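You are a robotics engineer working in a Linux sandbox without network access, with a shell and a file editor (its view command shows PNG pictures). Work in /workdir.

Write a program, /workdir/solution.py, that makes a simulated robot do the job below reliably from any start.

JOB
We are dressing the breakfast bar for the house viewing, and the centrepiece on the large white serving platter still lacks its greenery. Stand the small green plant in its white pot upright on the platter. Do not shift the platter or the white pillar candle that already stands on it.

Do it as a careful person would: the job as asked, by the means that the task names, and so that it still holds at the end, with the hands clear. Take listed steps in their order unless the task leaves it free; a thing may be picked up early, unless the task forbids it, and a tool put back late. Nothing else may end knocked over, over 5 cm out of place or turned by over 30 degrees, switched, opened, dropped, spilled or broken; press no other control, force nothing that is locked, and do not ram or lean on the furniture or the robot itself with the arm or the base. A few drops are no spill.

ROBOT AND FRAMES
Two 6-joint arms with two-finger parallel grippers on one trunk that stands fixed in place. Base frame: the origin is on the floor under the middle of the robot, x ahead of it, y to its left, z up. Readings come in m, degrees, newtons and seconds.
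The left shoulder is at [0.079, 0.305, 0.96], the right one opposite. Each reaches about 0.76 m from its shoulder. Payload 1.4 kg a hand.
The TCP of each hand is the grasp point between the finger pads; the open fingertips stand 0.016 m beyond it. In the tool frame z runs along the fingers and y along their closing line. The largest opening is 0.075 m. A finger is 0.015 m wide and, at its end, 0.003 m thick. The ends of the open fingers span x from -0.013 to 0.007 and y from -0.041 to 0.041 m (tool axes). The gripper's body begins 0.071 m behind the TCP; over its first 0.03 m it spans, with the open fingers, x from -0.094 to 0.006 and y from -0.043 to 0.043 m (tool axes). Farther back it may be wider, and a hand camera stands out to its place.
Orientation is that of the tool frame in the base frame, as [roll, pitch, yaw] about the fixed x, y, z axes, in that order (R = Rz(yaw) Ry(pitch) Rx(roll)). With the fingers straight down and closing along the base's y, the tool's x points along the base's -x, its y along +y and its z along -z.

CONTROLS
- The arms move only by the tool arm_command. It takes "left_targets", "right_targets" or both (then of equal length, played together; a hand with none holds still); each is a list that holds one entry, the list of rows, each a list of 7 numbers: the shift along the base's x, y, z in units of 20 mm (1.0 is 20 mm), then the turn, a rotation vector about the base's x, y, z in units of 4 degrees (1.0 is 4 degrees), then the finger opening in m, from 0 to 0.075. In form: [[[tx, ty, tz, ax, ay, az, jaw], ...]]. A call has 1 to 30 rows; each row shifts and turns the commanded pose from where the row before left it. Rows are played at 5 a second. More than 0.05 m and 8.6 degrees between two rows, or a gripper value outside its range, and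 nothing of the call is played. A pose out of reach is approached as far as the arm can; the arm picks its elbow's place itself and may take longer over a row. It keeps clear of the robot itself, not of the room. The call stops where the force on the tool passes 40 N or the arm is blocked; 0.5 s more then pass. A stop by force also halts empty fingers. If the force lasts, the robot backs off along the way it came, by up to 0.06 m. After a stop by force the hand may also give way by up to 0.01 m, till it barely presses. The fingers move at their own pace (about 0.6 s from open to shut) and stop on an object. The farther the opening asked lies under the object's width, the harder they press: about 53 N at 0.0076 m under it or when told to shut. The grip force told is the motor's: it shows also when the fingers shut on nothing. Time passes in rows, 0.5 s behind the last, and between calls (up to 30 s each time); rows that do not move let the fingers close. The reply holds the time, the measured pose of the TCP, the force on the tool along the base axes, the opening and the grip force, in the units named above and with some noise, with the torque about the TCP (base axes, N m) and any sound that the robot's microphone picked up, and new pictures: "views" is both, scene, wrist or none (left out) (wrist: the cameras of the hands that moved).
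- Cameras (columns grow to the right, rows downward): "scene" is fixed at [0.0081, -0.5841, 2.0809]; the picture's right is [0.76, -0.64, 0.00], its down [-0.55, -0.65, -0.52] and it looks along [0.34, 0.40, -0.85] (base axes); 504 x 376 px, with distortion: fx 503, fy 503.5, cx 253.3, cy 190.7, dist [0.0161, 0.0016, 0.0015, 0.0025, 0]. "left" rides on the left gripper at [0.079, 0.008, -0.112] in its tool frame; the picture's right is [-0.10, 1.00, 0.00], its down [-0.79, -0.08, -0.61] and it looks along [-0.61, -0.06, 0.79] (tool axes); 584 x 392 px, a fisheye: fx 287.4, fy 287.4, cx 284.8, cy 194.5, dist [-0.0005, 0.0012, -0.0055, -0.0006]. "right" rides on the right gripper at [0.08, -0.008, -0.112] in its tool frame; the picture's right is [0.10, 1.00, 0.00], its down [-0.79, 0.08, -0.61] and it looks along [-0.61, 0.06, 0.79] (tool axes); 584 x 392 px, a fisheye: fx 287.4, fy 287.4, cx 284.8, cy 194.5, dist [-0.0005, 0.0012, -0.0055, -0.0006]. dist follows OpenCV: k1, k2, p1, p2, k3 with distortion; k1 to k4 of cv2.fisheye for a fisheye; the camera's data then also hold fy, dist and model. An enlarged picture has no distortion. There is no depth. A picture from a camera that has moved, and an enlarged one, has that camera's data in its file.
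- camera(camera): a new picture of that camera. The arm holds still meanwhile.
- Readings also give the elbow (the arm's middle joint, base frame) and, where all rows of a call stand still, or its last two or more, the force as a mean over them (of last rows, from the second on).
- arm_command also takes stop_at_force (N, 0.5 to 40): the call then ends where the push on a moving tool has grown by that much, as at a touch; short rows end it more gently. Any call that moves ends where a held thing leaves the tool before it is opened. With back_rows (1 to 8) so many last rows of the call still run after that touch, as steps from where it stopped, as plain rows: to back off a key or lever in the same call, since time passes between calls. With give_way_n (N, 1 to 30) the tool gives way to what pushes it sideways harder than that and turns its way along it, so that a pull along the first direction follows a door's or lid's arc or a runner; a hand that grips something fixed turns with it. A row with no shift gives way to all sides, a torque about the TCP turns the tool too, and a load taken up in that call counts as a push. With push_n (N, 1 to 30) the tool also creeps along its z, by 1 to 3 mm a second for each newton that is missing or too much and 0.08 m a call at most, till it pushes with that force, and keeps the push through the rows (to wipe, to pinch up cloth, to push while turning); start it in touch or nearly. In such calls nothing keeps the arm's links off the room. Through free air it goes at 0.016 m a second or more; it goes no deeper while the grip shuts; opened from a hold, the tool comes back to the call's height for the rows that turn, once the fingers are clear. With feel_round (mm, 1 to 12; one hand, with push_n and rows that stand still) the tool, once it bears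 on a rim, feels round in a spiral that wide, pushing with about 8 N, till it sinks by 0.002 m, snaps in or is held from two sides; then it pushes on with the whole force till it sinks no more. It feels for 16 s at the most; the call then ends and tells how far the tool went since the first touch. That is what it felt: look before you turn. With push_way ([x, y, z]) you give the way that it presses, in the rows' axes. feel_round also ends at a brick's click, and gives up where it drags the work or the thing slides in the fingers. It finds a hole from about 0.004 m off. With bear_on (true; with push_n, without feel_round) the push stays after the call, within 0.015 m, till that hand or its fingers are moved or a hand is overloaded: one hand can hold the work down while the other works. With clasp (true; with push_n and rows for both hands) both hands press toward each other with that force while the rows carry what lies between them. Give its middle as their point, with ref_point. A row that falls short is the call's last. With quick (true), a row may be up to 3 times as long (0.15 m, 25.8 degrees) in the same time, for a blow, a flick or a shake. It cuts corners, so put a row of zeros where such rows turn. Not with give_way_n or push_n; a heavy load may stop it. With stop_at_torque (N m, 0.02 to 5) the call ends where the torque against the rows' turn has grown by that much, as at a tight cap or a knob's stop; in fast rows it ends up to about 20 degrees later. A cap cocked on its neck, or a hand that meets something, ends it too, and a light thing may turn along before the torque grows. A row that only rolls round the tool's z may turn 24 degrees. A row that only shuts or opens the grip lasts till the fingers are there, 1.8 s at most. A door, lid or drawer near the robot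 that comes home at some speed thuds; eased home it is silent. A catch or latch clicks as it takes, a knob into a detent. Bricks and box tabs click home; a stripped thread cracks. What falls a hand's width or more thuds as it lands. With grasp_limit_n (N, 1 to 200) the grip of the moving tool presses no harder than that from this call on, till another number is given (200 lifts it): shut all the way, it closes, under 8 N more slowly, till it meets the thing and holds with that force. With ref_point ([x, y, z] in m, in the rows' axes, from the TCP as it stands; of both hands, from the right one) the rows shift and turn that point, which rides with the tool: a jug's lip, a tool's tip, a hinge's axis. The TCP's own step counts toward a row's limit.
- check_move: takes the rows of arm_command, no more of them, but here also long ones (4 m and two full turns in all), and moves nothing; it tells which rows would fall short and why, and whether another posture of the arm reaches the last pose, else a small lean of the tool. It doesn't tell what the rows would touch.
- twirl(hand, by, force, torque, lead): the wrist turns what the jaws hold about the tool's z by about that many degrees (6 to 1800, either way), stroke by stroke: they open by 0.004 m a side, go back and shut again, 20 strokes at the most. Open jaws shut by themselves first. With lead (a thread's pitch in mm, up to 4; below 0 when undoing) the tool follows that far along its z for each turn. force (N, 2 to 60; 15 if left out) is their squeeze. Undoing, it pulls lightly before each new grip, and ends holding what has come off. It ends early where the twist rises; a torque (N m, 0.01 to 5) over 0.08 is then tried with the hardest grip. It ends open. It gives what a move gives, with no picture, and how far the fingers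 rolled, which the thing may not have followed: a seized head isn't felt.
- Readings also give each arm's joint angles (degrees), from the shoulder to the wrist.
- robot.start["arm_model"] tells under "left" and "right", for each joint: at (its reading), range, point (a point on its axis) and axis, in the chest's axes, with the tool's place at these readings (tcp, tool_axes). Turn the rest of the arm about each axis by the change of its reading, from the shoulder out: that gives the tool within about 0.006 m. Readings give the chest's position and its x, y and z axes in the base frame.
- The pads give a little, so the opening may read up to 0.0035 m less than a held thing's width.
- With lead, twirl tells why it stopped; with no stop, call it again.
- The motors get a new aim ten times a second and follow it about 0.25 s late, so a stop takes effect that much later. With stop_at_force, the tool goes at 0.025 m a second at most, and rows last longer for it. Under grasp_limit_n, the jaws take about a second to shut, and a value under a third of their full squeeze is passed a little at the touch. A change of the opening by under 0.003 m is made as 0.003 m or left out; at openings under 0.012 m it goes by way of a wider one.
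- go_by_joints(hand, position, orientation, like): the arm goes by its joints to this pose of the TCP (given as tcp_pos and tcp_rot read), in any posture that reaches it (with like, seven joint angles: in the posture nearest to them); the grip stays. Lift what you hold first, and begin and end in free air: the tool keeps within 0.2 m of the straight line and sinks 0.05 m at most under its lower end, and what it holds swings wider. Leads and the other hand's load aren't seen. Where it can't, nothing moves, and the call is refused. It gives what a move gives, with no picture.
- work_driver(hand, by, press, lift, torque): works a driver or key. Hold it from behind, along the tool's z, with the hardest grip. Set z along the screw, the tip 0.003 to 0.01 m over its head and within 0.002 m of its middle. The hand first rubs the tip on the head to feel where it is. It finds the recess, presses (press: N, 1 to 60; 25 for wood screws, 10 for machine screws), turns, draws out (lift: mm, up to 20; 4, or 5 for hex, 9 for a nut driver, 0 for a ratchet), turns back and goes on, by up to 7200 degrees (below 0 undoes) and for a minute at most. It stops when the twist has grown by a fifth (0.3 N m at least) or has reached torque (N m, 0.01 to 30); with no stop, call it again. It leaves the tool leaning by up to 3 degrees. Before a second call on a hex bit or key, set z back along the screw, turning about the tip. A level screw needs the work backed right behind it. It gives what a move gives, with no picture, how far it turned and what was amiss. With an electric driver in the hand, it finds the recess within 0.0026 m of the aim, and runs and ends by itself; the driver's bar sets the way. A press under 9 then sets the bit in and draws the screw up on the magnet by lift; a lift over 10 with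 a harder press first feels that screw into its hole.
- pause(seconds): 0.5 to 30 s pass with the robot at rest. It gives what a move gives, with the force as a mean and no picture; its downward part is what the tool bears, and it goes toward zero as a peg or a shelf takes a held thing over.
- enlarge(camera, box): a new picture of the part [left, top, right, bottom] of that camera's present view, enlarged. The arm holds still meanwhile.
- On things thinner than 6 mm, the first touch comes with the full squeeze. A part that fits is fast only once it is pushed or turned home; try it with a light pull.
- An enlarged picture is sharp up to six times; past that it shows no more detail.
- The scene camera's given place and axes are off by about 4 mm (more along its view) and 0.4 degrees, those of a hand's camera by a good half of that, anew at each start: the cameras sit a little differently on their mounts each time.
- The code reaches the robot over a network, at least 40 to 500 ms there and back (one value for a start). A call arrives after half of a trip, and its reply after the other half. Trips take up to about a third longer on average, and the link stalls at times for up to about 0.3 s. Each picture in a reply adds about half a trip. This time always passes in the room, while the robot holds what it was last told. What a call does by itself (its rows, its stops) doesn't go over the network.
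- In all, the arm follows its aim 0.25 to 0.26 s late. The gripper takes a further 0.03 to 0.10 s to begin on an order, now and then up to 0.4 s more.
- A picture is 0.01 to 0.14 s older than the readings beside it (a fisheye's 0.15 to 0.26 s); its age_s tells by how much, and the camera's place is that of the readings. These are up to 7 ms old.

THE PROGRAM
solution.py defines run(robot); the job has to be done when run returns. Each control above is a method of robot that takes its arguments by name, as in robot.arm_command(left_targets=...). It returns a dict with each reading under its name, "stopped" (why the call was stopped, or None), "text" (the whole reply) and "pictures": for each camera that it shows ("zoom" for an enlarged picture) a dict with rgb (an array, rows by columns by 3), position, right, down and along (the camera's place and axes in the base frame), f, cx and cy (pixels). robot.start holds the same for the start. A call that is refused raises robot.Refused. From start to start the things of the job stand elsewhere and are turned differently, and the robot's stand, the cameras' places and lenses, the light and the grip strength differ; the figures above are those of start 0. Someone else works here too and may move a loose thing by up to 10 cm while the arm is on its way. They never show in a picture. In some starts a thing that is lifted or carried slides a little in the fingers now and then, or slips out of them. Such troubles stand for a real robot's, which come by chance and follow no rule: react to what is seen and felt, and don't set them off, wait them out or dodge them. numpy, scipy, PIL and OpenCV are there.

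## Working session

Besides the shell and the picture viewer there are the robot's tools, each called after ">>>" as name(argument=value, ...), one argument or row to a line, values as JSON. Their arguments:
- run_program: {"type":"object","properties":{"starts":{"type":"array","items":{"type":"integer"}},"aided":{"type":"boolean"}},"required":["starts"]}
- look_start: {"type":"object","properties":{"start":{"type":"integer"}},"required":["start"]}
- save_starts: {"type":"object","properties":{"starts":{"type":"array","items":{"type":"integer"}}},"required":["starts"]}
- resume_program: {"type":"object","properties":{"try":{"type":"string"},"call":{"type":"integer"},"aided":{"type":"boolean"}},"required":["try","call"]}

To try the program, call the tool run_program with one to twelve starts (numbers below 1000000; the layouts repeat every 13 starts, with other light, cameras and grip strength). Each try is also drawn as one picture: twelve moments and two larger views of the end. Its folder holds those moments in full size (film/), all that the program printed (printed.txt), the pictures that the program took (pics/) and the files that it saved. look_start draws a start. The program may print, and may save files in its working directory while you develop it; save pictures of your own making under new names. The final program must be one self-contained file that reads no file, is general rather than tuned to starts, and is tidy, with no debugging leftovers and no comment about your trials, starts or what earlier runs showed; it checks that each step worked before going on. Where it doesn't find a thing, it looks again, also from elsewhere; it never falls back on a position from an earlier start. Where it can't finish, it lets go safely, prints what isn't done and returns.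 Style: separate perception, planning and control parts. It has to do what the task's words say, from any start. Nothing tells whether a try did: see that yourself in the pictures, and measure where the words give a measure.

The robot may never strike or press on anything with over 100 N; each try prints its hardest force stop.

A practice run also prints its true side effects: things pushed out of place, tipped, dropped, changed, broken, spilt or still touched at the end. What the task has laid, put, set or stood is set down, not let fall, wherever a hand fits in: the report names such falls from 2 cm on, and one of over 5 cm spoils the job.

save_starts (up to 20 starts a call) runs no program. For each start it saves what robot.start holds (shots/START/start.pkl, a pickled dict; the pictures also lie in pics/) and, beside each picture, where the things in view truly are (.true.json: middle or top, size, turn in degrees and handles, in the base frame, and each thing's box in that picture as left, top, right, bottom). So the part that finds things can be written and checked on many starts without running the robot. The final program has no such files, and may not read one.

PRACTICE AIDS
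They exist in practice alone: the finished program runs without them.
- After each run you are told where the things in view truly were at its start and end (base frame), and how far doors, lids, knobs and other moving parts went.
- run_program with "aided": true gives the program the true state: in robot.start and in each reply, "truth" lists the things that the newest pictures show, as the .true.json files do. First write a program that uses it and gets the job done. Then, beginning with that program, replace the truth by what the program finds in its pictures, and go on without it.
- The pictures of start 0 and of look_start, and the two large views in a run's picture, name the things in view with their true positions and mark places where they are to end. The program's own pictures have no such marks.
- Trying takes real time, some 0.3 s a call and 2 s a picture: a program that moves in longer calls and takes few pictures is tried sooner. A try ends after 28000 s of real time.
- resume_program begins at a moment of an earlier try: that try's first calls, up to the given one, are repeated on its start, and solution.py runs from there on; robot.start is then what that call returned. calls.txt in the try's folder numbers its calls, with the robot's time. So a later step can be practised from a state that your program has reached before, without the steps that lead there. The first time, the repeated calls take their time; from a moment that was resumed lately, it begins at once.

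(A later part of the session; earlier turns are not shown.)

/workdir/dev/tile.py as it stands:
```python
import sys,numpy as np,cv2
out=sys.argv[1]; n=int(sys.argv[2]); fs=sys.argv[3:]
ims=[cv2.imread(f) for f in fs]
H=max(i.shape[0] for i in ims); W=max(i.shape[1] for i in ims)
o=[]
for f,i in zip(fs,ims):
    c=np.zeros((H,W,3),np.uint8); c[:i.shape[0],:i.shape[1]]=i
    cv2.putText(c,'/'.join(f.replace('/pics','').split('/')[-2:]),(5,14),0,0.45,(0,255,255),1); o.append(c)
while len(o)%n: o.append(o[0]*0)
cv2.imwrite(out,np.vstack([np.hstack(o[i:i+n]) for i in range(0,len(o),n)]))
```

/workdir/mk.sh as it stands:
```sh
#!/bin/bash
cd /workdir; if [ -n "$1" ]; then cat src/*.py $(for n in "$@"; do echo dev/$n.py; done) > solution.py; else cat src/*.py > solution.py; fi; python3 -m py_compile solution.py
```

>>> run_program(
  starts=[2,3,4,5,8,9],
  aided=true,
)

```text
start 2: the program ran to its end; ended at 262 s after 176 calls; force stops 0; side effects: pot plant tipped; picture: runs/020_start2/film.png
truly, at the start (base frame, m): small pot plant middle [0.42, 0.138, 0.955], turned -64.0 degrees; serving platter middle [0.52, -0.12, 0.912], turned -90.0 degrees; pillar candle middle [0.52, -0.168, 0.964], turned -90.0 degrees; tealight middle [0.61, 0.24, 0.908], turned -90.0 degrees; coaster middle [0.61, 0.36, 0.903], turned -90.0 degrees; teaspoon middle [0.665, 0.51, 0.907], turned -82.0 degrees
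truly, at the end (base frame, m): small pot plant middle [0.424, 0.074, 0.931], turned -54.0 degrees; serving platter middle [0.52, -0.12, 0.912], turned -90.0 degrees; pillar candle middle [0.52, -0.168, 0.964], turned -90.0 degrees; tealight middle [0.61, 0.24, 0.908], turned -90.0 degrees; coaster middle [0.61, 0.36, 0.903], turned -90.0 degrees; mug middle [0.77, 0.33, 0.947], turned -120.0 degrees
Trying again: stopped in row 1 (left hand): the held thing left the tool; the commanded pose is now the measured one.
Trying again: the fingers missed the pot.
Trying again: the fingers missed the pot.
Trying again: the left hand did not get where it was sent.
Trying again: the left hand did not get where it was sent.
Trying again: no steady hold was found.
Trying again: no steady hold was found.
Trying again: no steady hold was found.
Trying again: no steady hold was found.
Trying again: no steady hold was found.
Not done: the plant does not stand on the platter, because the plant could not be brought there.

start 3: the program ran to its end; ended at 59 s after 33 calls; force stops 0; side effects: pot plant tipped; small pot plant was let fall 2 cm into its place; picture: runs/020_start3/film.png
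truly, at the start (base frame, m): small pot plant middle [0.443, 0.053, 0.955], turned -173.0 degrees; serving platter middle [0.57, -0.22, 0.912], turned -90.0 degrees; pillar candle middle [0.57, -0.268, 0.964], turned -90.0 degrees; coaster middle [0.66, 0.26, 0.903], turned -90.0 degrees; teaspoon middle [0.715, 0.41, 0.907], turned -82.0 degrees; tealight middle [0.66, 0.14, 0.908], turned -90.0 degrees
truly, at the end (base frame, m): small pot plant middle [0.504, 0.065, 0.936], turned 106.0 degrees; serving platter middle [0.57, -0.22, 0.912], turned -90.0 degrees; pillar candle middle [0.57, -0.268, 0.964], turned -90.0 degrees; tealight middle [0.66, 0.14, 0.908], turned -90.0 degrees; coaster middle [0.66, 0.26, 0.903], turned -90.0 degrees; teaspoon middle [0.715, 0.41, 0.907], turned -82.0 degrees; mug middle [0.82, 0.23, 0.947], turned -120.0 degrees
Not done: the plant does not stand on the platter, because test.

start 4: the program ran to its end; ended at 51 s after 33 calls; force stops 0; side effects: pot plant tipped; picture: runs/020_start4/film.png
truly, at the start (base frame, m): small pot plant middle [0.488, 0.301, 0.955], turned -138.0 degrees; serving platter middle [0.57, -0.07, 0.912], turned -90.0 degrees; pillar candle middle [0.57, -0.118, 0.964], turned -90.0 degrees; coaster middle [0.66, 0.41, 0.903], turned -90.0 degrees; bar cupboard left door middle [0.388, 0.744, 0.492], turned to 0.0 degrees (shut 0.0, open 92.0)
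truly, at the end (base frame, m): small pot plant middle [0.481, 0.289, 0.934], turned -143.0 degrees; serving platter middle [0.57, -0.07, 0.912], turned -90.0 degrees; pillar candle middle [0.57, -0.118, 0.964], turned -90.0 degrees; tealight middle [0.66, 0.29, 0.908], turned -90.0 degrees; coaster middle [0.66, 0.41, 0.903], turned -90.0 degrees; teaspoon middle [0.715, 0.56, 0.907], turned -82.0 degrees; mug middle [0.82, 0.38, 0.947], turned -120.0 degrees; mug middle [0.83, 0.52, 0.947], turned -70.0 degrees
truly, parts that move: bar cupboard left door turns from 0 (shut) to 92 (open) degrees: 0 at the start, 0 to 0 on the way, 0 at the end
Not done: the plant does not stand on the platter, because test.

start 5: the program ran to its end; ended at 53 s after 41 calls; force stops 0; side effects: pot plant is still touched; picture: runs/020_start5/film.png
truly, at the start (base frame, m): small pot plant middle [0.479, 0.115, 0.955], turned 0.0 degrees; serving platter middle [0.57, -0.17, 0.912], turned -90.0 degrees; pillar candle middle [0.57, -0.218, 0.964], turned -90.0 degrees; coaster middle [0.66, 0.31, 0.903], turned -90.0 degrees; tealight middle [0.66, 0.19, 0.908], turned -90.0 degrees; teaspoon middle [0.715, 0.46, 0.907], turned -82.0 degrees; bar cupboard right door middle [0.388, 0.194, 0.492], turned to 0.0 degrees (shut 0.0, open 92.0)
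truly, at the end (base frame, m): small pot plant middle [0.477, 0.11, 0.96], turned -3.0 degrees; serving platter middle [0.57, -0.17, 0.912], turned -90.0 degrees; pillar candle middle [0.57, -0.218, 0.964], turned -90.0 degrees; tealight middle [0.66, 0.19, 0.908], turned -90.0 degrees; coaster middle [0.66, 0.31, 0.903], turned -90.0 degrees; mug middle [0.82, 0.28, 0.947], turned -120.0 degrees; teaspoon middle [0.715, 0.46, 0.907], turned -82.0 degrees; bar cupboard right door middle [0.388, 0.194, 0.492], turned to 0.0 degrees (shut 0.0, open 92.0)
truly, parts that move: bar cupboard right door turns from 0 (shut) to 92 (open) degrees: 0 at the start, 0 to 0 on the way, 0 at the end
Not done: the plant does not stand on the platter, because test.

start 8: the program ran to its end; ended at 51 s after 40 calls; force stops 0; side effects: pot plant tipped; pot plant is still touched; picture: runs/020_start8/film.png
truly, at the start (base frame, m): small pot plant middle [0.481, 0.025, 0.955], turned -147.0 degrees; serving platter middle [0.57, -0.22, 0.912], turned -90.0 degrees; pillar candle middle [0.57, -0.268, 0.964], turned -90.0 degrees; coaster middle [0.66, 0.26, 0.903], turned -90.0 degrees; teaspoon middle [0.715, 0.41, 0.907], turned -82.0 degrees; tealight middle [0.66, 0.14, 0.908], turned -90.0 degrees
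truly, at the end (base frame, m): small pot plant middle [0.513, -0.03, 0.935], turned -129.0 degrees; serving platter middle [0.57, -0.22, 0.912], turned -90.0 degrees; pillar candle middle [0.57, -0.268, 0.964], turned -90.0 degrees; tealight middle [0.66, 0.14, 0.908], turned -90.0 degrees; coaster middle [0.66, 0.26, 0.903], turned -90.0 degrees; mug middle [0.82, 0.23, 0.947], turned -120.0 degrees; teaspoon middle [0.715, 0.41, 0.907], turned -82.0 degrees
Trying again: the plant is not where it was seen.
Not done: the plant does not stand on the platter, because test.

start 9: the program ran to its end; ended at 51 s after 37 calls; force stops 0; side effects: pot plant tipped; picture: runs/020_start9/film.png
truly, at the start (base frame, m): small pot plant middle [0.472, 0.019, 0.955], turned -92.0 degrees; serving platter middle [0.57, -0.27, 0.912], turned -90.0 degrees; pillar candle middle [0.57, -0.318, 0.964], turned -90.0 degrees; coaster middle [0.66, 0.21, 0.903], turned -90.0 degrees; teaspoon middle [0.715, 0.36, 0.907], turned -82.0 degrees; bar cupboard left door middle [0.388, 0.544, 0.492], turned to 0.0 degrees (shut 0.0, open 92.0)
truly, at the end (base frame, m): small pot plant middle [0.47, 0.002, 0.933], turned -80.0 degrees; serving platter middle [0.57, -0.27, 0.912], turned -90.0 degrees; pillar candle middle [0.57, -0.318, 0.964], turned -90.0 degrees; tealight middle [0.66, 0.09, 0.908], turned -90.0 degrees; coaster middle [0.66, 0.21, 0.903], turned -90.0 degrees; mug middle [0.82, 0.18, 0.947], turned -120.0 degrees; teaspoon middle [0.715, 0.36, 0.907], turned -82.0 degrees; bar cupboard left door middle [0.388, 0.544, 0.492], turned to 0.0 degrees (shut 0.0, open 92.0)
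truly, parts that move: bar cupboard left door turns from 0 (shut) to 92 (open) degrees: 0 at the start, 0 to 0 on the way, 0 at the end
Not done: the plant does not stand on the platter, because test.
```

```bash
cd /workdir; for s in 2 3 4 5 8 9; do echo "=== $s"; grep -v "crown_offset\|learn\|sight_platter\|sight_candle\|trinkets" runs/020_start$s/trace.txt | cut -c1-200 | head -90; done
```

```text
=== 2
  4   0s sight_plant 0.76 0.97 n32 (421 154) tilt 0/31 | true 416 145 z0 yaw -64 tilt 0
  5   0s pick l lean 46 h 42 s 4 hd -92 roll 0 slack 31 cost 8.8 (421 154) tilt 0/31
  9  16s sight_plant 0.72 0.89 n1 (421 152) tilt 0/-6 | true 416 145 z0 yaw -64 tilt 0
  9  16s pick l lean 46 h 42 s 4 hd -92 roll 0 slack 31 cost 8.3 (421 152) tilt 0/-6
 12  18s sight_plant 0.66 0.93 n1 (421 152) tilt 0/-58 | true 416 145 z0 yaw -64 tilt 0
 12  18s pick l lean 46 h 42 s 4 hd -92 roll 0 slack 31 cost 8.2 (421 152) tilt 0/-58
 15  25s settle miss [ 0.9 -0.1  0. ] 0.3 F [4. 1. 0.]
 16  27s set_jaw gap 53.1
 17  27s update gap 53.1
 19  29s update gap 53.1
 19  29s lifted  | true 421 144 z27 yaw -66 tilt 0
 20  31s set_jaw gap 53.4
 21  31s update gap 53.4
 21  31s force 10  | true 422 144 z27 yaw -66 tilt 0
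 22  32s set_jaw gap 53.7
 23  32s update gap 53.7
 23  32s force 5  | true 421 144 z27 yaw -67 tilt 0
 24  34s set_jaw gap 53.7
 25  34s update gap 53.7
 25  34s force 3  | true 421 144 z28 yaw -67 tilt 0
 26  36s set_jaw gap 53.9
 27  36s update gap 53.9
 27  36s force 2  | true 421 144 z28 yaw -67 tilt 0
 28  38s set_jaw gap 53.9
 29  38s update gap 53.9
 29  38s force 1  | true 422 144 z29 yaw -66 tilt 1
 31  42s set_jaw gap 56.4
 32  42s update gap 56.4
 32  42s blip 0  | true 424 141 z-2 yaw 33 tilt 112
 34  46s >>> Trying again: stopped in row 1 (left hand): the held thing left the tool; the commanded pose is now the measured one.
 36  46s sight_plant 0.73 0.83 n32 (428 152) tilt 72/-104 | true 428 137 z-24 yaw -34 tilt 72
 36  46s pick l lean 46 h 42 s 4 hd 55 roll -15 slack 6 cost 9.2 (428 152) tilt 72/-104
 40  55s sight_plant 0.83 0.78 n5 (432 148) tilt 71/-102 | true 428 137 z-24 yaw -34 tilt 72
 40  55s pick l lean 46 h 42 s 4 hd 53 roll -13 slack 10 cost 9.6 (432 148) tilt 71/-102
 43  59s sight_plant 0.81 0.85 n5 (431 149) tilt 70/-103 | true 428 137 z-24 yaw -34 tilt 72
 43  59s pick l lean 46 h 42 s 4 hd 53 roll -13 slack 11 cost 9.2 (431 149) tilt 70/-103
 47  67s settle miss [ 1.3  1.2 -0.4] 0.4 F [-1.  1. -2.]
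 48  68s set_jaw gap 0.0
 48  68s >>> Trying again: the fingers missed the pot.
 50  68s sight_plant 0.69 0.87 n32 (447 120) tilt 73/-112 | true 444 107 z-24 yaw -44 tilt 72
 50  68s pick l lean 46 h 42 s 4 hd 42 roll -19 slack 10 cost 7.9 (447 120) tilt 73/-112
 53  76s sight_plant 0.85 0.83 n5 (448 119) tilt 71/-113 | true 444 106 z-24 yaw -45 tilt 72
 53  76s pick l lean 46 h 42 s 4 hd 40 roll -19 slack 12 cost 8.4 (448 119) tilt 71/-113
 56  79s sight_plant 0.81 0.84 n5 (449 120) tilt 71/-113 | true 444 106 z-24 yaw -45 tilt 72
 56  79s pick l lean 46 h 42 s 4 hd 40 roll -19 slack 11 cost 8.1 (449 120) tilt 71/-113
 59  87s settle miss [-0.2 -0.6 -1.3] 0.5 F [-0. -0.  2.]
 60  88s set_jaw gap 0.0
 60  88s >>> Trying again: the fingers missed the pot.
 62  88s sight_plant 0.68 0.92 n32 (458 88) tilt 72/-126 | true 453 73 z-24 yaw -59 tilt 72
 62  88s pick l lean 46 h 42 s 4 hd 28 roll -19 slack 24 cost 8.0 (458 88) tilt 72/-126
 65  96s sight_plant 0.69 0.77 n5 (459 87) tilt 71/-127 | true 453 73 z-24 yaw -59 tilt 72
 65  96s pick l lean 46 h 42 s 4 hd 26 roll -19 slack 25 cost 8.4 (459 87) tilt 71/-127
 68 100s sight_plant 0.66 0.78 n5 (459 87) tilt 71/-127 | true 453 73 z-24 yaw -59 tilt 72
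 68 100s pick l lean 46 h 42 s 4 hd 26 roll -19 slack 25 cost 8.1 (459 87) tilt 71/-127
 72 109s >>> Trying again: the left hand did not get where it was sent.
 74 109s sight_plant 0.32 0.73 n32 (443 79) tilt 71/-105 | true 446 74 z-24 yaw -59 tilt 72
 75 109s sight_plant 0.43 0.84 n32 (458 57) tilt 72/-139 | true 446 74 z-24 yaw -59 tilt 72
 75 109s pick l lean 46 h 42 s 4 hd 14 roll -19 slack 36 cost 8.0 (458 57) tilt 72/-139
 76 118s >>> Trying again: the left hand did not get where it was sent.
 78 118s sight_plant 0.82 0.89 n32 (428 89) tilt 73/-121 | true 424 74 z-24 yaw -54 tilt 72
 78 118s pick l lean 46 h 42 s 4 hd 43 roll -11 slack 18 cost 8.2 (428 89) tilt 73/-121
 81 124s sight_plant 0.86 0.85 n5 (430 87) tilt 71/-122 | true 424 74 z-24 yaw -54 tilt 72
 81 124s pick l lean 46 h 42 s 4 hd 41 roll -11 slack 19 cost 8.5 (430 87) tilt 71/-122
 84 128s sight_plant 0.85 0.83 n5 (430 87) tilt 71/-121 | true 424 74 z-24 yaw -54 tilt 72
 84 128s pick l lean 46 h 42 s 4 hd 41 roll -11 slack 19 cost 8.4 (430 87) tilt 71/-121
 87 134s sight_plant 0.85 0.82 n5 (431 87) tilt 71/-121 | true 424 74 z-24 yaw -54 tilt 72
 87 134s pick l lean 46 h 42 s 4 hd 41 roll -11 slack 19 cost 8.4 (431 87) tilt 71/-121
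 90 138s sight_plant 0.87 0.82 n5 (430 87) tilt 71/-121 | true 424 74 z-24 yaw -54 tilt 72
 90 138s pick l lean 46 h 42 s 4 hd 41 roll -11 slack 19 cost 8.4 (430 87) tilt 71/-121
 93 143s sight_plant 0.85 0.82 n5 (430 87) tilt 70/-121 | true 424 74 z-24 yaw -54 tilt 72
 93 143s pick l lean 46 h 42 s 4 hd 41 roll -11 slack 19 cost 8.4 (430 87) tilt 70/-121
 96 148s sight_plant 0.86 0.82 n5 (430 87) tilt 71/-121 | true 424 74 z-24 yaw -54 tilt 72
 96 148s >>> Trying again: no steady hold was found.
 98 148s sight_plant 0.82 0.90 n32 (428 89) tilt 73/-121 | true 424 74 z-24 yaw -54 tilt 72
 98 148s pick l lean 46 h 42 s 4 hd 42 roll -11 slack 18 cost 8.4 (428 89) tilt 73/-121
101 154s sight_plant 0.85 0.82 n5 (429 87) tilt 71/-122 | true 424 74 z-24 yaw -54 tilt 72
101 154s pick l lean 46 h 42 s 4 hd 41 roll -11 slack 19 cost 8.5 (429 87) tilt 71/-122
104 159s sight_plant 0.88 0.82 n5 (429 88) tilt 71/-122 | true 424 74 z-24 yaw -54 tilt 72
104 159s pick l lean 46 h 42 s 4 hd 41 roll -11 slack 19 cost 8.4 (429 88) tilt 71/-122
107 164s sight_plant 0.80 0.82 n5 (429 88) tilt 71/-121 | true 424 74 z-24 yaw -54 tilt 72
107 164s pick l lean 46 h 42 s 4 hd 41 roll -11 slack 19 cost 8.4 (429 88) tilt 71/-121
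110 169s sight_plant 0.87 0.82 n5 (429 87) tilt 71/-122 | true 424 74 z-24 yaw -54 tilt 72
110 169s pick l lean 46 h 42 s 4 hd 41 roll -11 slack 19 cost 8.4 (429 87) tilt 71/-122
113 173s sight_plant 0.81 0.81 n5 (429 87) tilt 71/-122 | true 424 74 z-24 yaw -54 tilt 72
113 173s pick l lean 46 h 42 s 4 hd 41 roll -11 slack 19 cost 8.4 (429 87) tilt 71/-122
116 178s sight_plant 0.86 0.82 n5 (429 88) tilt 71/-121 | true 424 74 z-24 yaw -54 tilt 72
116 178s >>> Trying again: no steady hold was found.
118 178s sight_plant 0.83 0.92 n32 (428 89) tilt 72/-122 | true 424 74 z-24 yaw -54 tilt 72
118 178s pick l lean 46 h 42 s 4 hd 41 roll -11 slack 19 cost 8.4 (428 89) tilt 72/-122
121 184s sight_plant 0.85 0.82 n5 (427 87) tilt 73/-122 | true 424 74 z-24 yaw -54 tilt 72
=== 3
  4   0s sight_plant 0.81 0.97 n32 (429 55) tilt 0/-152 | true 451 54 z0 yaw -173 tilt 0
  5   0s pick r lean 46 h 42 s 4 hd -20 roll -0 slack 15 cost 7.9 (429 55) tilt 0/-152
 10  23s sight_plant 0.50 0.78 n1 (432 56) tilt 0/-134 | true 451 54 z0 yaw -173 tilt 0
 10  23s pick r lean 46 h 42 s 4 hd -20 roll -0 slack 13 cost 7.2 (432 56) tilt 0/-134
 13  27s sight_plant 0.51 0.84 n1 (433 56) tilt 0/40 | true 451 54 z0 yaw -173 tilt 0
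 13  27s pick r lean 46 h 42 s 4 hd -20 roll 0 slack 12 cost 6.9 (433 56) tilt 0/40
 16  35s settle miss [-0.   0.3  1.3] 0.1 F [-0. -0.  1.]
 17  37s set_jaw gap 52.0
 18  37s update gap 52.0
 20  39s update gap 52.0
 20  39s lifted  | true 457 48 z23 yaw -179 tilt 7
 21  42s set_jaw gap 52.4
 22  42s update gap 52.4
 22  42s force 10  | true 457 48 z23 yaw -179 tilt 7
 23  44s set_jaw gap 52.7
 24  44s update gap 52.7
 24  44s force 5  | true 458 48 z23 yaw -179 tilt 7
 25  46s set_jaw gap 52.7
 26  46s update gap 52.7
 26  46s force 3  | true 458 48 z23 yaw -179 tilt 7
 27  48s set_jaw gap 52.7
 28  48s update gap 52.7
 28  48s force 2  | true 458 48 z24 yaw -179 tilt 7
 29  52s set_jaw gap 52.7
 30  52s update gap 52.7
 30  52s force 1  | true 458 47 z26 yaw -179 tilt 7
 32  58s set_jaw gap 0.5
 33  58s update gap 0.5
 33  58s blip 0  | true 504 65 z-19 yaw 106 tilt 79
 33  58s >>> Not done: the plant does not stand on the platter, because test.
=== 4
  4   0s sight_plant 0.78 0.96 n32 (497 305) tilt 0/-130 | true 494 306 z0 yaw -138 tilt 0
  5   0s pick l lean 49 h 38 s 4 hd -72 roll -0 slack 25 cost 9.8 (497 305) tilt 0/-130
 10  20s sight_plant 0.66 0.88 n1 (497 306) tilt 0/-99 | true 494 306 z0 yaw -138 tilt 0
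 10  20s pick l lean 49 h 38 s 4 hd -68 roll -0 slack 25 cost 9.6 (497 306) tilt 0/-99
 13  24s sight_plant 0.66 0.89 n1 (497 306) tilt 0/-65 | true 494 306 z0 yaw -138 tilt 0
 13  24s pick l lean 49 h 38 s 4 hd -68 roll 0 slack 25 cost 8.9 (497 306) tilt 0/-65
 16  31s settle miss [-0.   0.4 -0.3] 0.3 F [ 4.  3. -0.]
 17  33s set_jaw gap 54.5
 18  33s update gap 54.5
 20  35s update gap 54.5
 20  35s lifted  | true 492 301 z27 yaw -144 tilt 8
 21  37s set_jaw gap 54.8
 22  37s update gap 54.8
 22  37s force 10  | true 492 301 z28 yaw -144 tilt 8
 23  39s set_jaw gap 54.8
 24  39s update gap 54.8
 24  39s force 5  | true 491 301 z28 yaw -144 tilt 8
 25  41s set_jaw gap 54.8
 26  41s update gap 54.8
 26  41s force 3  | true 492 301 z28 yaw -144 tilt 8
 27  43s set_jaw gap 54.8
 28  43s update gap 54.8
 28  43s force 2  | true 492 302 z28 yaw -144 tilt 8
 29  45s set_jaw gap 54.8
 30  45s update gap 54.8
 30  45s force 1  | true 492 302 z30 yaw -144 tilt 8
 32  50s set_jaw gap 0.0
 33  50s update gap 0.0
 33  50s blip 0  | true 481 289 z-21 yaw -143 tilt 74
 33  50s >>> Not done: the plant does not stand on the platter, because test.
=== 5
  4   0s sight_plant 0.72 0.96 n32 (469 106) tilt 0/46 | true 471 115 z0 yaw 0 tilt 0
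  5   0s pick r lean 46 h 42 s 4 hd -16 roll 0 slack 7 cost 9.4 (469 106) tilt 0/46
 10  20s sight_plant 0.61 0.86 n1 (468 105) tilt 0/170 | true 471 115 z0 yaw 0 tilt 0
 10  20s pick r lean 46 h 42 s 4 hd -16 roll -0 slack 8 cost 8.2 (468 105) tilt 0/170
 13  23s sight_plant 0.59 0.86 n1 (468 105) tilt 0/-172 | true 471 115 z0 yaw 0 tilt 0
 13  23s pick r lean 46 h 42 s 4 hd -16 roll -0 slack 9 cost 7.8 (468 105) tilt 0/-172
 18  31s settle miss [1.4 0.5 1. ] 0.4 F [1. 3. 2.]
 19  33s set_jaw gap 52.1
 20  33s update gap 52.1
 22  35s update gap 52.1
 22  35s lifted  | true 471 111 z24 yaw 2 tilt 2
 23  36s set_jaw gap 52.5
 24  36s update gap 52.5
 24  36s force 10  | true 470 110 z24 yaw 2 tilt 2
 25  38s set_jaw gap 52.7
 26  38s update gap 52.7
 26  38s force 5  | true 470 111 z19 yaw 2 tilt 2
 27  40s set_jaw gap 52.7
 28  40s update gap 52.7
 28  40s force 3  | true 470 111 z19 yaw 2 tilt 2
 29  41s set_jaw gap 52.7
 30  41s update gap 52.7
 30  41s force 2  | true 471 111 z23 yaw 2 tilt 2
 31  44s set_jaw gap 52.7
 32  44s update gap 52.7
 32  44s force 1  | true 470 110 z19 yaw 2 tilt 3
 34  47s set_jaw gap 56.9
 35  47s update gap 56.9
 35  47s blip 0  | true 469 111 z4 yaw 0 tilt 4
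 37  50s set_jaw gap 56.9
 38  50s update gap 56.9
 38  50s blip 1  | true 470 111 z1 yaw 0 tilt 4
 40  53s set_jaw gap 56.7
 41  53s update gap 56.7
 41  53s blip 2  | true 469 110 z5 yaw -3 tilt 4
 41  53s >>> Not done: the plant does not stand on the platter, because test.
=== 8
  4   0s sight_plant 0.72 0.89 n32 (485 34) tilt 0/-109 | true 488 29 z0 yaw -147 tilt 0
  5   0s pick r lean 49 h 38 s 4 hd -24 roll -0 slack 12 cost 8.7 (485 34) tilt 0/-109
 10  19s sight_plant 0.28 0.26 n1 (485 29) tilt 0/-134 | true 508 -19 z0 yaw -146 tilt 0
 10  19s >>> Trying again: the plant is not where it was seen.
 12  19s sight_plant 0.75 0.90 n32 (505 -15) tilt 0/-137 | true 507 -19 z0 yaw -146 tilt 0
 12  19s pick r lean 49 h 38 s 4 hd -32 roll -0 slack 15 cost 7.9 (505 -15) tilt 0/-137
 15  24s sight_plant 0.52 0.96 n1 (504 -15) tilt 0/-132 | true 507 -19 z0 yaw -146 tilt 0
 15  24s pick r lean 49 h 38 s 4 hd -32 roll -0 slack 16 cost 8.0 (504 -15) tilt 0/-132
 18  27s sight_plant 0.53 0.97 n1 (504 -15) tilt 0/-126 | true 507 -19 z0 yaw -146 tilt 0
 18  27s pick r lean 49 h 38 s 4 hd -32 roll -0 slack 17 cost 7.8 (504 -15) tilt 0/-126
 23  35s settle miss [-0.  -1.1 -1.3] 0.3 F [ 1.  2. -1.]
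 24  37s set_jaw gap 51.8
 25  37s update gap 51.8
 27  39s update gap 52.7
 27  39s lifted  | true 514 -33 z14 yaw -136 tilt 46
 28  41s set_jaw gap 53.0
 29  41s update gap 53.0
 29  41s force 10  | true 515 -33 z14 yaw -135 tilt 46
 30  42s set_jaw gap 53.3
 31  42s update gap 53.3
 31  42s force 5  | true 515 -34 z0 yaw -118 tilt 123
 32  44s set_jaw gap 53.3
 33  44s update gap 53.3
 33  44s force 3  | true 515 -34 z0 yaw -118 tilt 123
 34  45s set_jaw gap 53.3
 35  45s update gap 53.3
 35  45s force 2  | true 516 -34 z0 yaw -118 tilt 123
 36  47s set_jaw gap 53.3
 37  47s update gap 53.3
 37  47s force 1  | true 517 -33 z0 yaw -118 tilt 124
 39  51s set_jaw gap 0.0
 40  51s update gap 0.0
 40  51s blip 0  | true 513 -30 z-20 yaw -129 tilt 76
 40  51s >>> Not done: the plant does not stand on the platter, because test.
=== 9
  4   0s sight_plant 0.77 0.84 n32 (467 41) tilt 0/-76 | true 472 27 z0 yaw -92 tilt 0
  5   0s pick r lean 46 h 42 s 4 hd -24 roll -0 slack 15 cost 9.1 (467 41) tilt 0/-76
 10  19s sight_plant 0.50 0.61 n1 (465 37) tilt 0/-118 | true 472 27 z0 yaw -92 tilt 0
 10  19s pick r lean 46 h 42 s 4 hd -24 roll -0 slack 15 cost 8.5 (465 37) tilt 0/-118
 13  24s sight_plant 0.54 0.77 n1 (466 36) tilt 0/-97 | true 472 27 z0 yaw -92 tilt 0
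 13  24s pick r lean 46 h 42 s 4 hd -24 roll -0 slack 15 cost 8.3 (466 36) tilt 0/-97
 16  27s sight_plant 0.49 0.83 n1 (467 36) tilt 0/-85 | true 472 27 z0 yaw -92 tilt 0
 16  27s pick r lean 46 h 42 s 4 hd -24 roll -0 slack 15 cost 8.1 (467 36) tilt 0/-85
 20  34s settle miss [-0.1 -0.  -0.6] 0.1 F [ 2.  5. -3.]
 21  36s set_jaw gap 54.3
 22  36s update gap 54.3
 24  37s update gap 54.3
 24  37s lifted  | true 472 21 z26 yaw -94 tilt 4
 25  39s set_jaw gap 54.6
 26  39s update gap 54.6
 26  39s force 10  | true 472 22 z29 yaw -94 tilt 4
 27  40s set_jaw gap 54.8
 28  40s update gap 54.8
 28  40s force 5  | true 472 22 z29 yaw -94 tilt 4
 29  42s set_jaw gap 54.8
 30  42s update gap 54.8
 30  42s force 3  | true 472 22 z29 yaw -94 tilt 4
 31  44s set_jaw gap 54.8
 32  44s update gap 54.8
 32  44s force 2  | true 472 22 z29 yaw -94 tilt 4
 33  46s set_jaw gap 54.8
 34  46s update gap 54.8
 34  46s force 1  | true 472 21 z31 yaw -94 tilt 4
 36  51s set_jaw gap 0.0
 37  51s update gap 0.0
 37  51s blip 0  | true 470 2 z-22 yaw -80 tilt 68
 37  51s >>> Not done: the plant does not stand on the platter, because test.
```

```bash
cd /workdir/runs/020_start2 && ls pics | grep png | tr '\n' ' '; sed -n 36,78p calls.txt; grep -n "" trace.txt | sed -n 45,85p | cut -c1-200
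```

```text
000_left.png 000_right.png 000_scene.png 001_scene.png 002_zoom.png 003_scene.png 004_zoom.png 005_scene.png 010_left.png 011_zoom.png 013_left.png 014_zoom.png 017_left.png 020_left.png 023_left.png 025_left.png 027_left.png 030_left.png 032_left.png 034_left.png 038_left.png 042_scene.png 043_zoom.png 047_left.png 048_zoom.png 050_left.png 052_zoom.png 054_left.png 059_scene.png 060_zoom.png 063_left.png 064_zoom.png 066_left.png 067_zoom.png 070_left.png 073_scene.png 074_zoom.png 077_left.png 078_zoom.png 080_left.png 081_zoom.png 084_left.png 087_scene.png 088_zoom.png 089_left.png 092_scene.png 093_zoom.png 095_left.png 096_zoom.png 099_left.png 100_zoom.png 102_left.png 103_zoom.png 106_left.png 107_zoom.png 109_left.png 110_zoom.png 113_left.png 114_zoom.png 115_scene.png 116_zoom.png 118_left.png 119_zoom.png 122_left.png 123_zoom.png 125_left.png 126_zoom.png 129_left.png 130_zoom.png 132_left.png 133_zoom.png 136_left.png 137_zoom.png 138_scene.png 139_zoom.png 141_left.png 142_zoom.png 145_left.png 146_zoom.png 148_left.png 149_zoom.png 151_left.png 152_zoom.png 155_left.png 156_zoom.png 158_left.png 159_zoom.png 160_scene.png 161_zoom.png 163_left.png 164_zoom.png 166_left.png 167_zoom.png 170_left.png 171_zoom.png 173_left.png 174_zoom.png 176_left.png 177_zoom.png 180_left.png 181_zoom.png 182_scene.png 183_zoom.png 185_left.png 186_zoom.png 188_left.png 189_zoom.png 192_left.png 193_zoom.png 195_left.png 196_zoom.png 198_left.png 199_zoom.png 201_left.png 202_zoom.png 36 46.1 s enlarge
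37 53.7 s arm_command
38 55.0 s arm_command
39 55.1 s camera
40 55.3 s enlarge
41 58.6 s arm_command
42 58.8 s camera
43 59.0 s enlarge
44 63.7 s arm_command
45 63.8 s camera
46 65.6 s arm_command
47 66.6 s arm_command
48 68.1 s arm_command
49 68.2 s camera
50 68.4 s enlarge
51 75.7 s arm_command
52 75.9 s camera
53 76.1 s enlarge
54 79.2 s arm_command
55 79.4 s camera
56 79.6 s enlarge
57 84.6 s arm_command
58 84.8 s camera
59 86.7 s arm_command
60 88.2 s arm_command
61 88.3 s camera
62 88.5 s enlarge
63 95.9 s arm_command
64 96.0 s camera
65 96.2 s enlarge
66 99.5 s arm_command
67 99.6 s camera
68 99.8 s enlarge
69 104.5 s arm_command
70 104.6 s camera
71 106.6 s arm_command
72 108.6 s arm_command
73 108.7 s camera
74 108.9 s enlarge
75 109.8 s camera
76 118.5 s arm_command
77 118.6 s camera
78 118.9 s enlarge
45: 34  46s >>> Trying again: stopped in row 1 (left hand): the held thing left the tool; the commanded pose is now the measured one.
46: 36  46s sight_plant 0.73 0.83 n32 (428 152) tilt 72/-104 | true 428 137 z-24 yaw -34 tilt 72
47: 36  46s pick l lean 46 h 42 s 4 hd 55 roll -15 slack 6 cost 9.2 (428 152) tilt 72/-104
48: 40  55s sight_plant 0.83 0.78 n5 (432 148) tilt 71/-102 | true 428 137 z-24 yaw -34 tilt 72
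49: 40  55s learn [-0.6  0.2  0.1  1.1 -0.  -1.1] [4.8 5.3]
50: 40  55s pick l lean 46 h 42 s 4 hd 53 roll -13 slack 10 cost 9.6 (432 148) tilt 71/-102
51: 43  59s sight_plant 0.81 0.85 n5 (431 149) tilt 70/-103 | true 428 137 z-24 yaw -34 tilt 72
52: 43  59s learn [-0.6  0.2  0.1  1.1  0.  -1. ] [5.7 5. ]
53: 43  59s pick l lean 46 h 42 s 4 hd 53 roll -13 slack 11 cost 9.2 (431 149) tilt 70/-103
54: 45  64s crown_offset [11.6 -5.6 -8.3] | true 432 117 z-24 yaw -36 tilt 72
55: 47  67s settle miss [ 1.3  1.2 -0.4] 0.4 F [-1.  1. -2.]
56: 48  68s set_jaw gap 0.0
57: 48  68s >>> Trying again: the fingers missed the pot.
58: 50  68s sight_plant 0.69 0.87 n32 (447 120) tilt 73/-112 | true 444 107 z-24 yaw -44 tilt 72
59: 50  68s pick l lean 46 h 42 s 4 hd 42 roll -19 slack 10 cost 7.9 (447 120) tilt 73/-112
60: 53  76s sight_plant 0.85 0.83 n5 (448 119) tilt 71/-113 | true 444 106 z-24 yaw -45 tilt 72
61: 53  76s learn [-0.6  0.3  0.1  1.3  0.1 -1.4] [6.4 5. ]
62: 53  76s pick l lean 46 h 42 s 4 hd 40 roll -19 slack 12 cost 8.4 (448 119) tilt 71/-113
63: 56  79s sight_plant 0.81 0.84 n5 (449 120) tilt 71/-113 | true 444 106 z-24 yaw -45 tilt 72
64: 56  79s learn [-0.6  0.2  0.1  1.3  0.1 -1.3] [6.3 4.2]
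65: 56  79s pick l lean 46 h 42 s 4 hd 40 roll -19 slack 11 cost 8.1 (449 120) tilt 71/-113
66: 58  85s crown_offset [ 6.5 -4.1 -3.6] | true 444 91 z-24 yaw -47 tilt 72
67: 59  87s settle miss [-0.2 -0.6 -1.3] 0.5 F [-0. -0.  2.]
68: 60  88s set_jaw gap 0.0
69: 60  88s >>> Trying again: the fingers missed the pot.
70: 62  88s sight_plant 0.68 0.92 n32 (458 88) tilt 72/-126 | true 453 73 z-24 yaw -59 tilt 72
71: 62  88s pick l lean 46 h 42 s 4 hd 28 roll -19 slack 24 cost 8.0 (458 88) tilt 72/-126
72: 65  96s sight_plant 0.69 0.77 n5 (459 87) tilt 71/-127 | true 453 73 z-24 yaw -59 tilt 72
73: 65  96s learn [-0.6  0.2  0.1  1.4  0.2 -1.4] [5.8 4.6]
74: 65  96s pick l lean 46 h 42 s 4 hd 26 roll -19 slack 25 cost 8.4 (459 87) tilt 71/-127
75: 68 100s sight_plant 0.66 0.78 n5 (459 87) tilt 71/-127 | true 453 73 z-24 yaw -59 tilt 72
76: 68 100s learn [-0.6  0.2  0.1  1.3  0.2 -1.4] [5.6 3.7]
77: 68 100s pick l lean 46 h 42 s 4 hd 26 roll -19 slack 25 cost 8.1 (459 87) tilt 71/-127
78: 70 104s crown_offset [ 1.2 -0.2  1.6] | true 453 73 z-24 yaw -59 tilt 72
79: 72 109s >>> Trying again: the left hand did not get where it was sent.
80: 74 109s sight_plant 0.32 0.73 n32 (443 79) tilt 71/-105 | true 446 74 z-24 yaw -59 tilt 72
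81: 75 109s sight_plant 0.43 0.84 n32 (458 57) tilt 72/-139 | true 446 74 z-24 yaw -59 tilt 72
82: 75 109s pick l lean 46 h 42 s 4 hd 14 roll -19 slack 36 cost 8.0 (458 57) tilt 72/-139
83: 76 118s >>> Trying again: the left hand did not get where it was sent.
84: 78 118s sight_plant 0.82 0.89 n32 (428 89) tilt 73/-121 | true 424 74 z-24 yaw -54 tilt 72
85: 78 118s pick l lean 46 h 42 s 4 hd 43 roll -11 slack 18 cost 8.2 (428 89) tilt 73/-121
```

View /workdir/runs/020_start2/film.png

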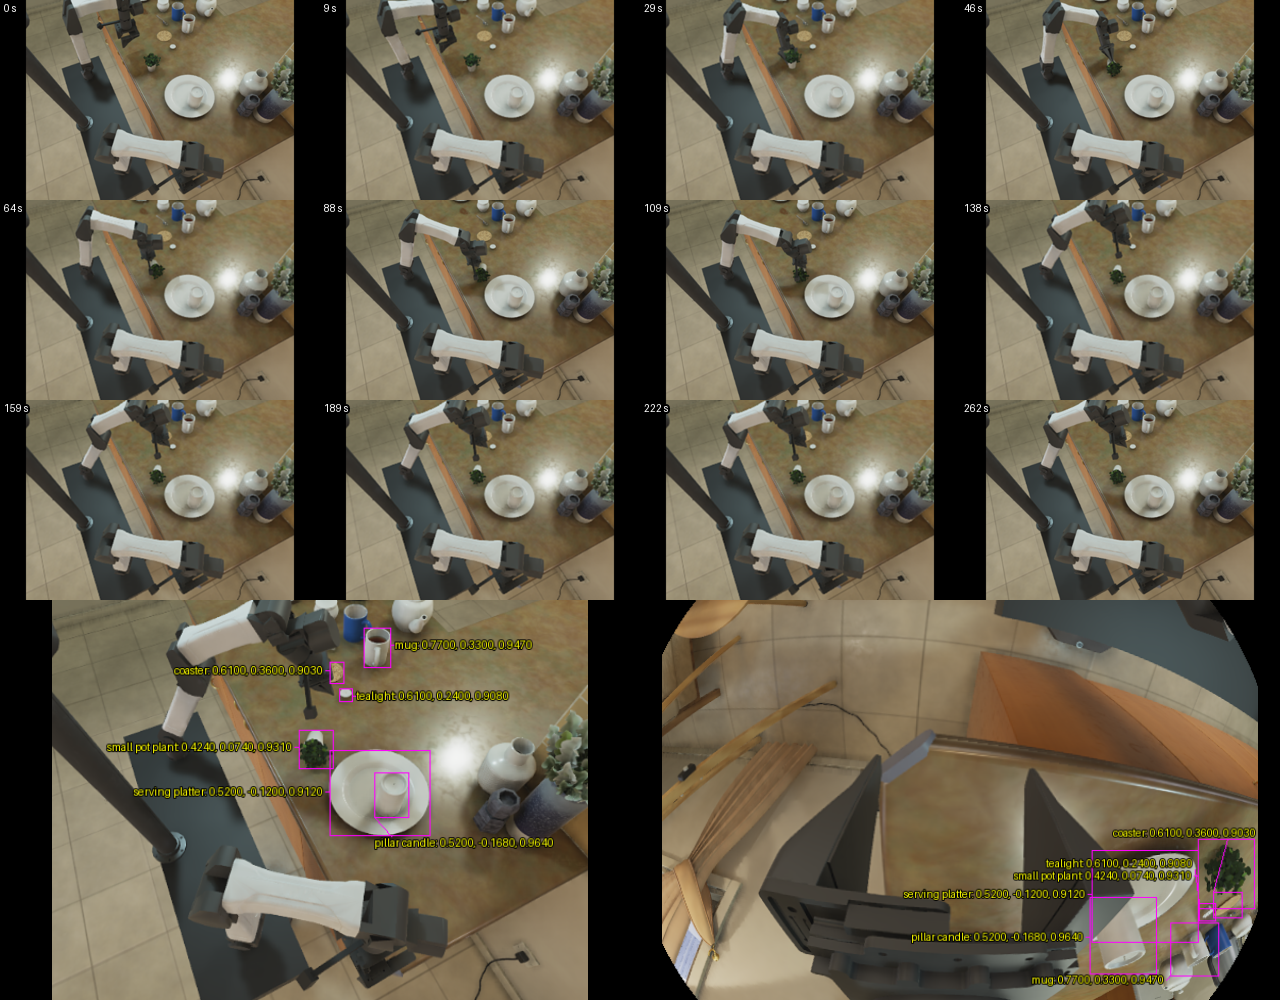

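```bash
cd /workdir/runs/020_start2/pics && python3 ../../../dev/tile.py /workdir/dev/t.png 3 050_left.png 054_left.png 066_left.png 070_left.png 080_left.png 084_left.png 089_left.png 099_left.png 102_left.png
```

```text
(no output)
```

View /workdir/dev/t.png

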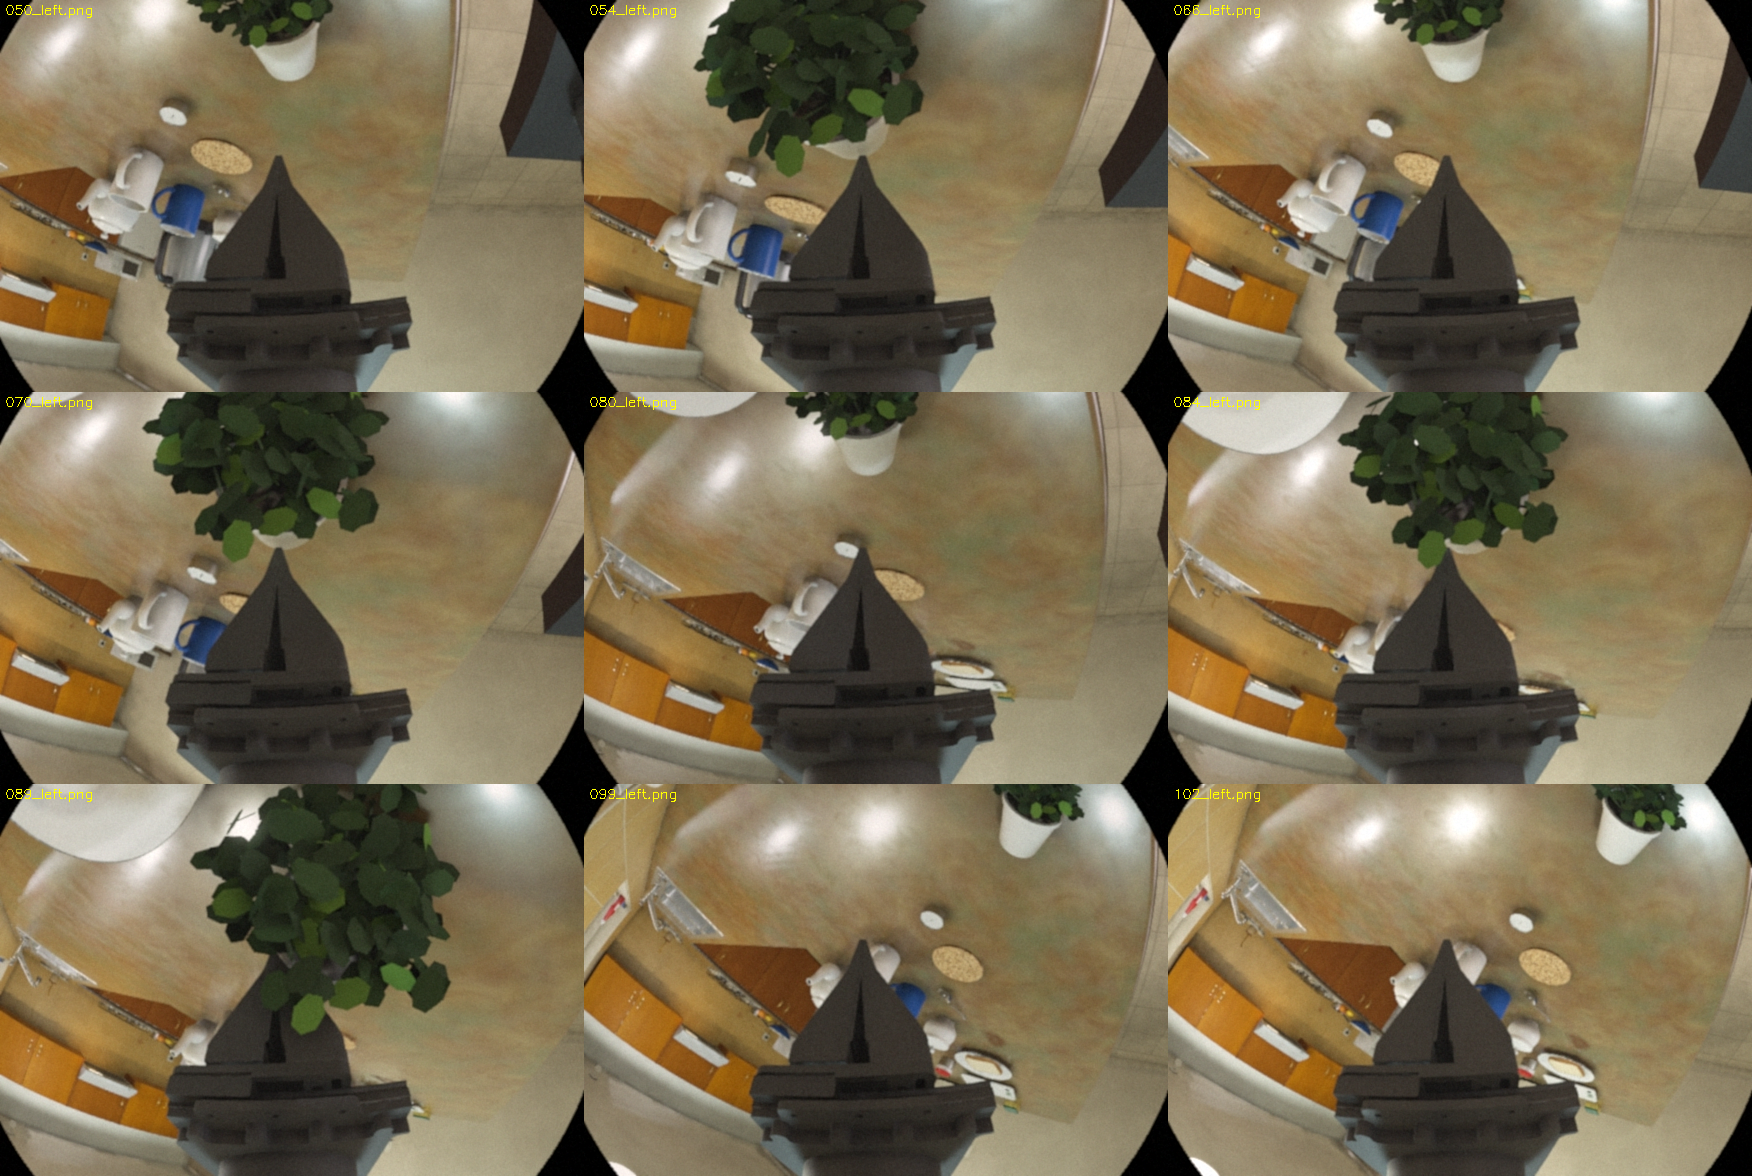

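```bash
cd /workdir && ./mk.sh trace
```

```text
(no output)
```

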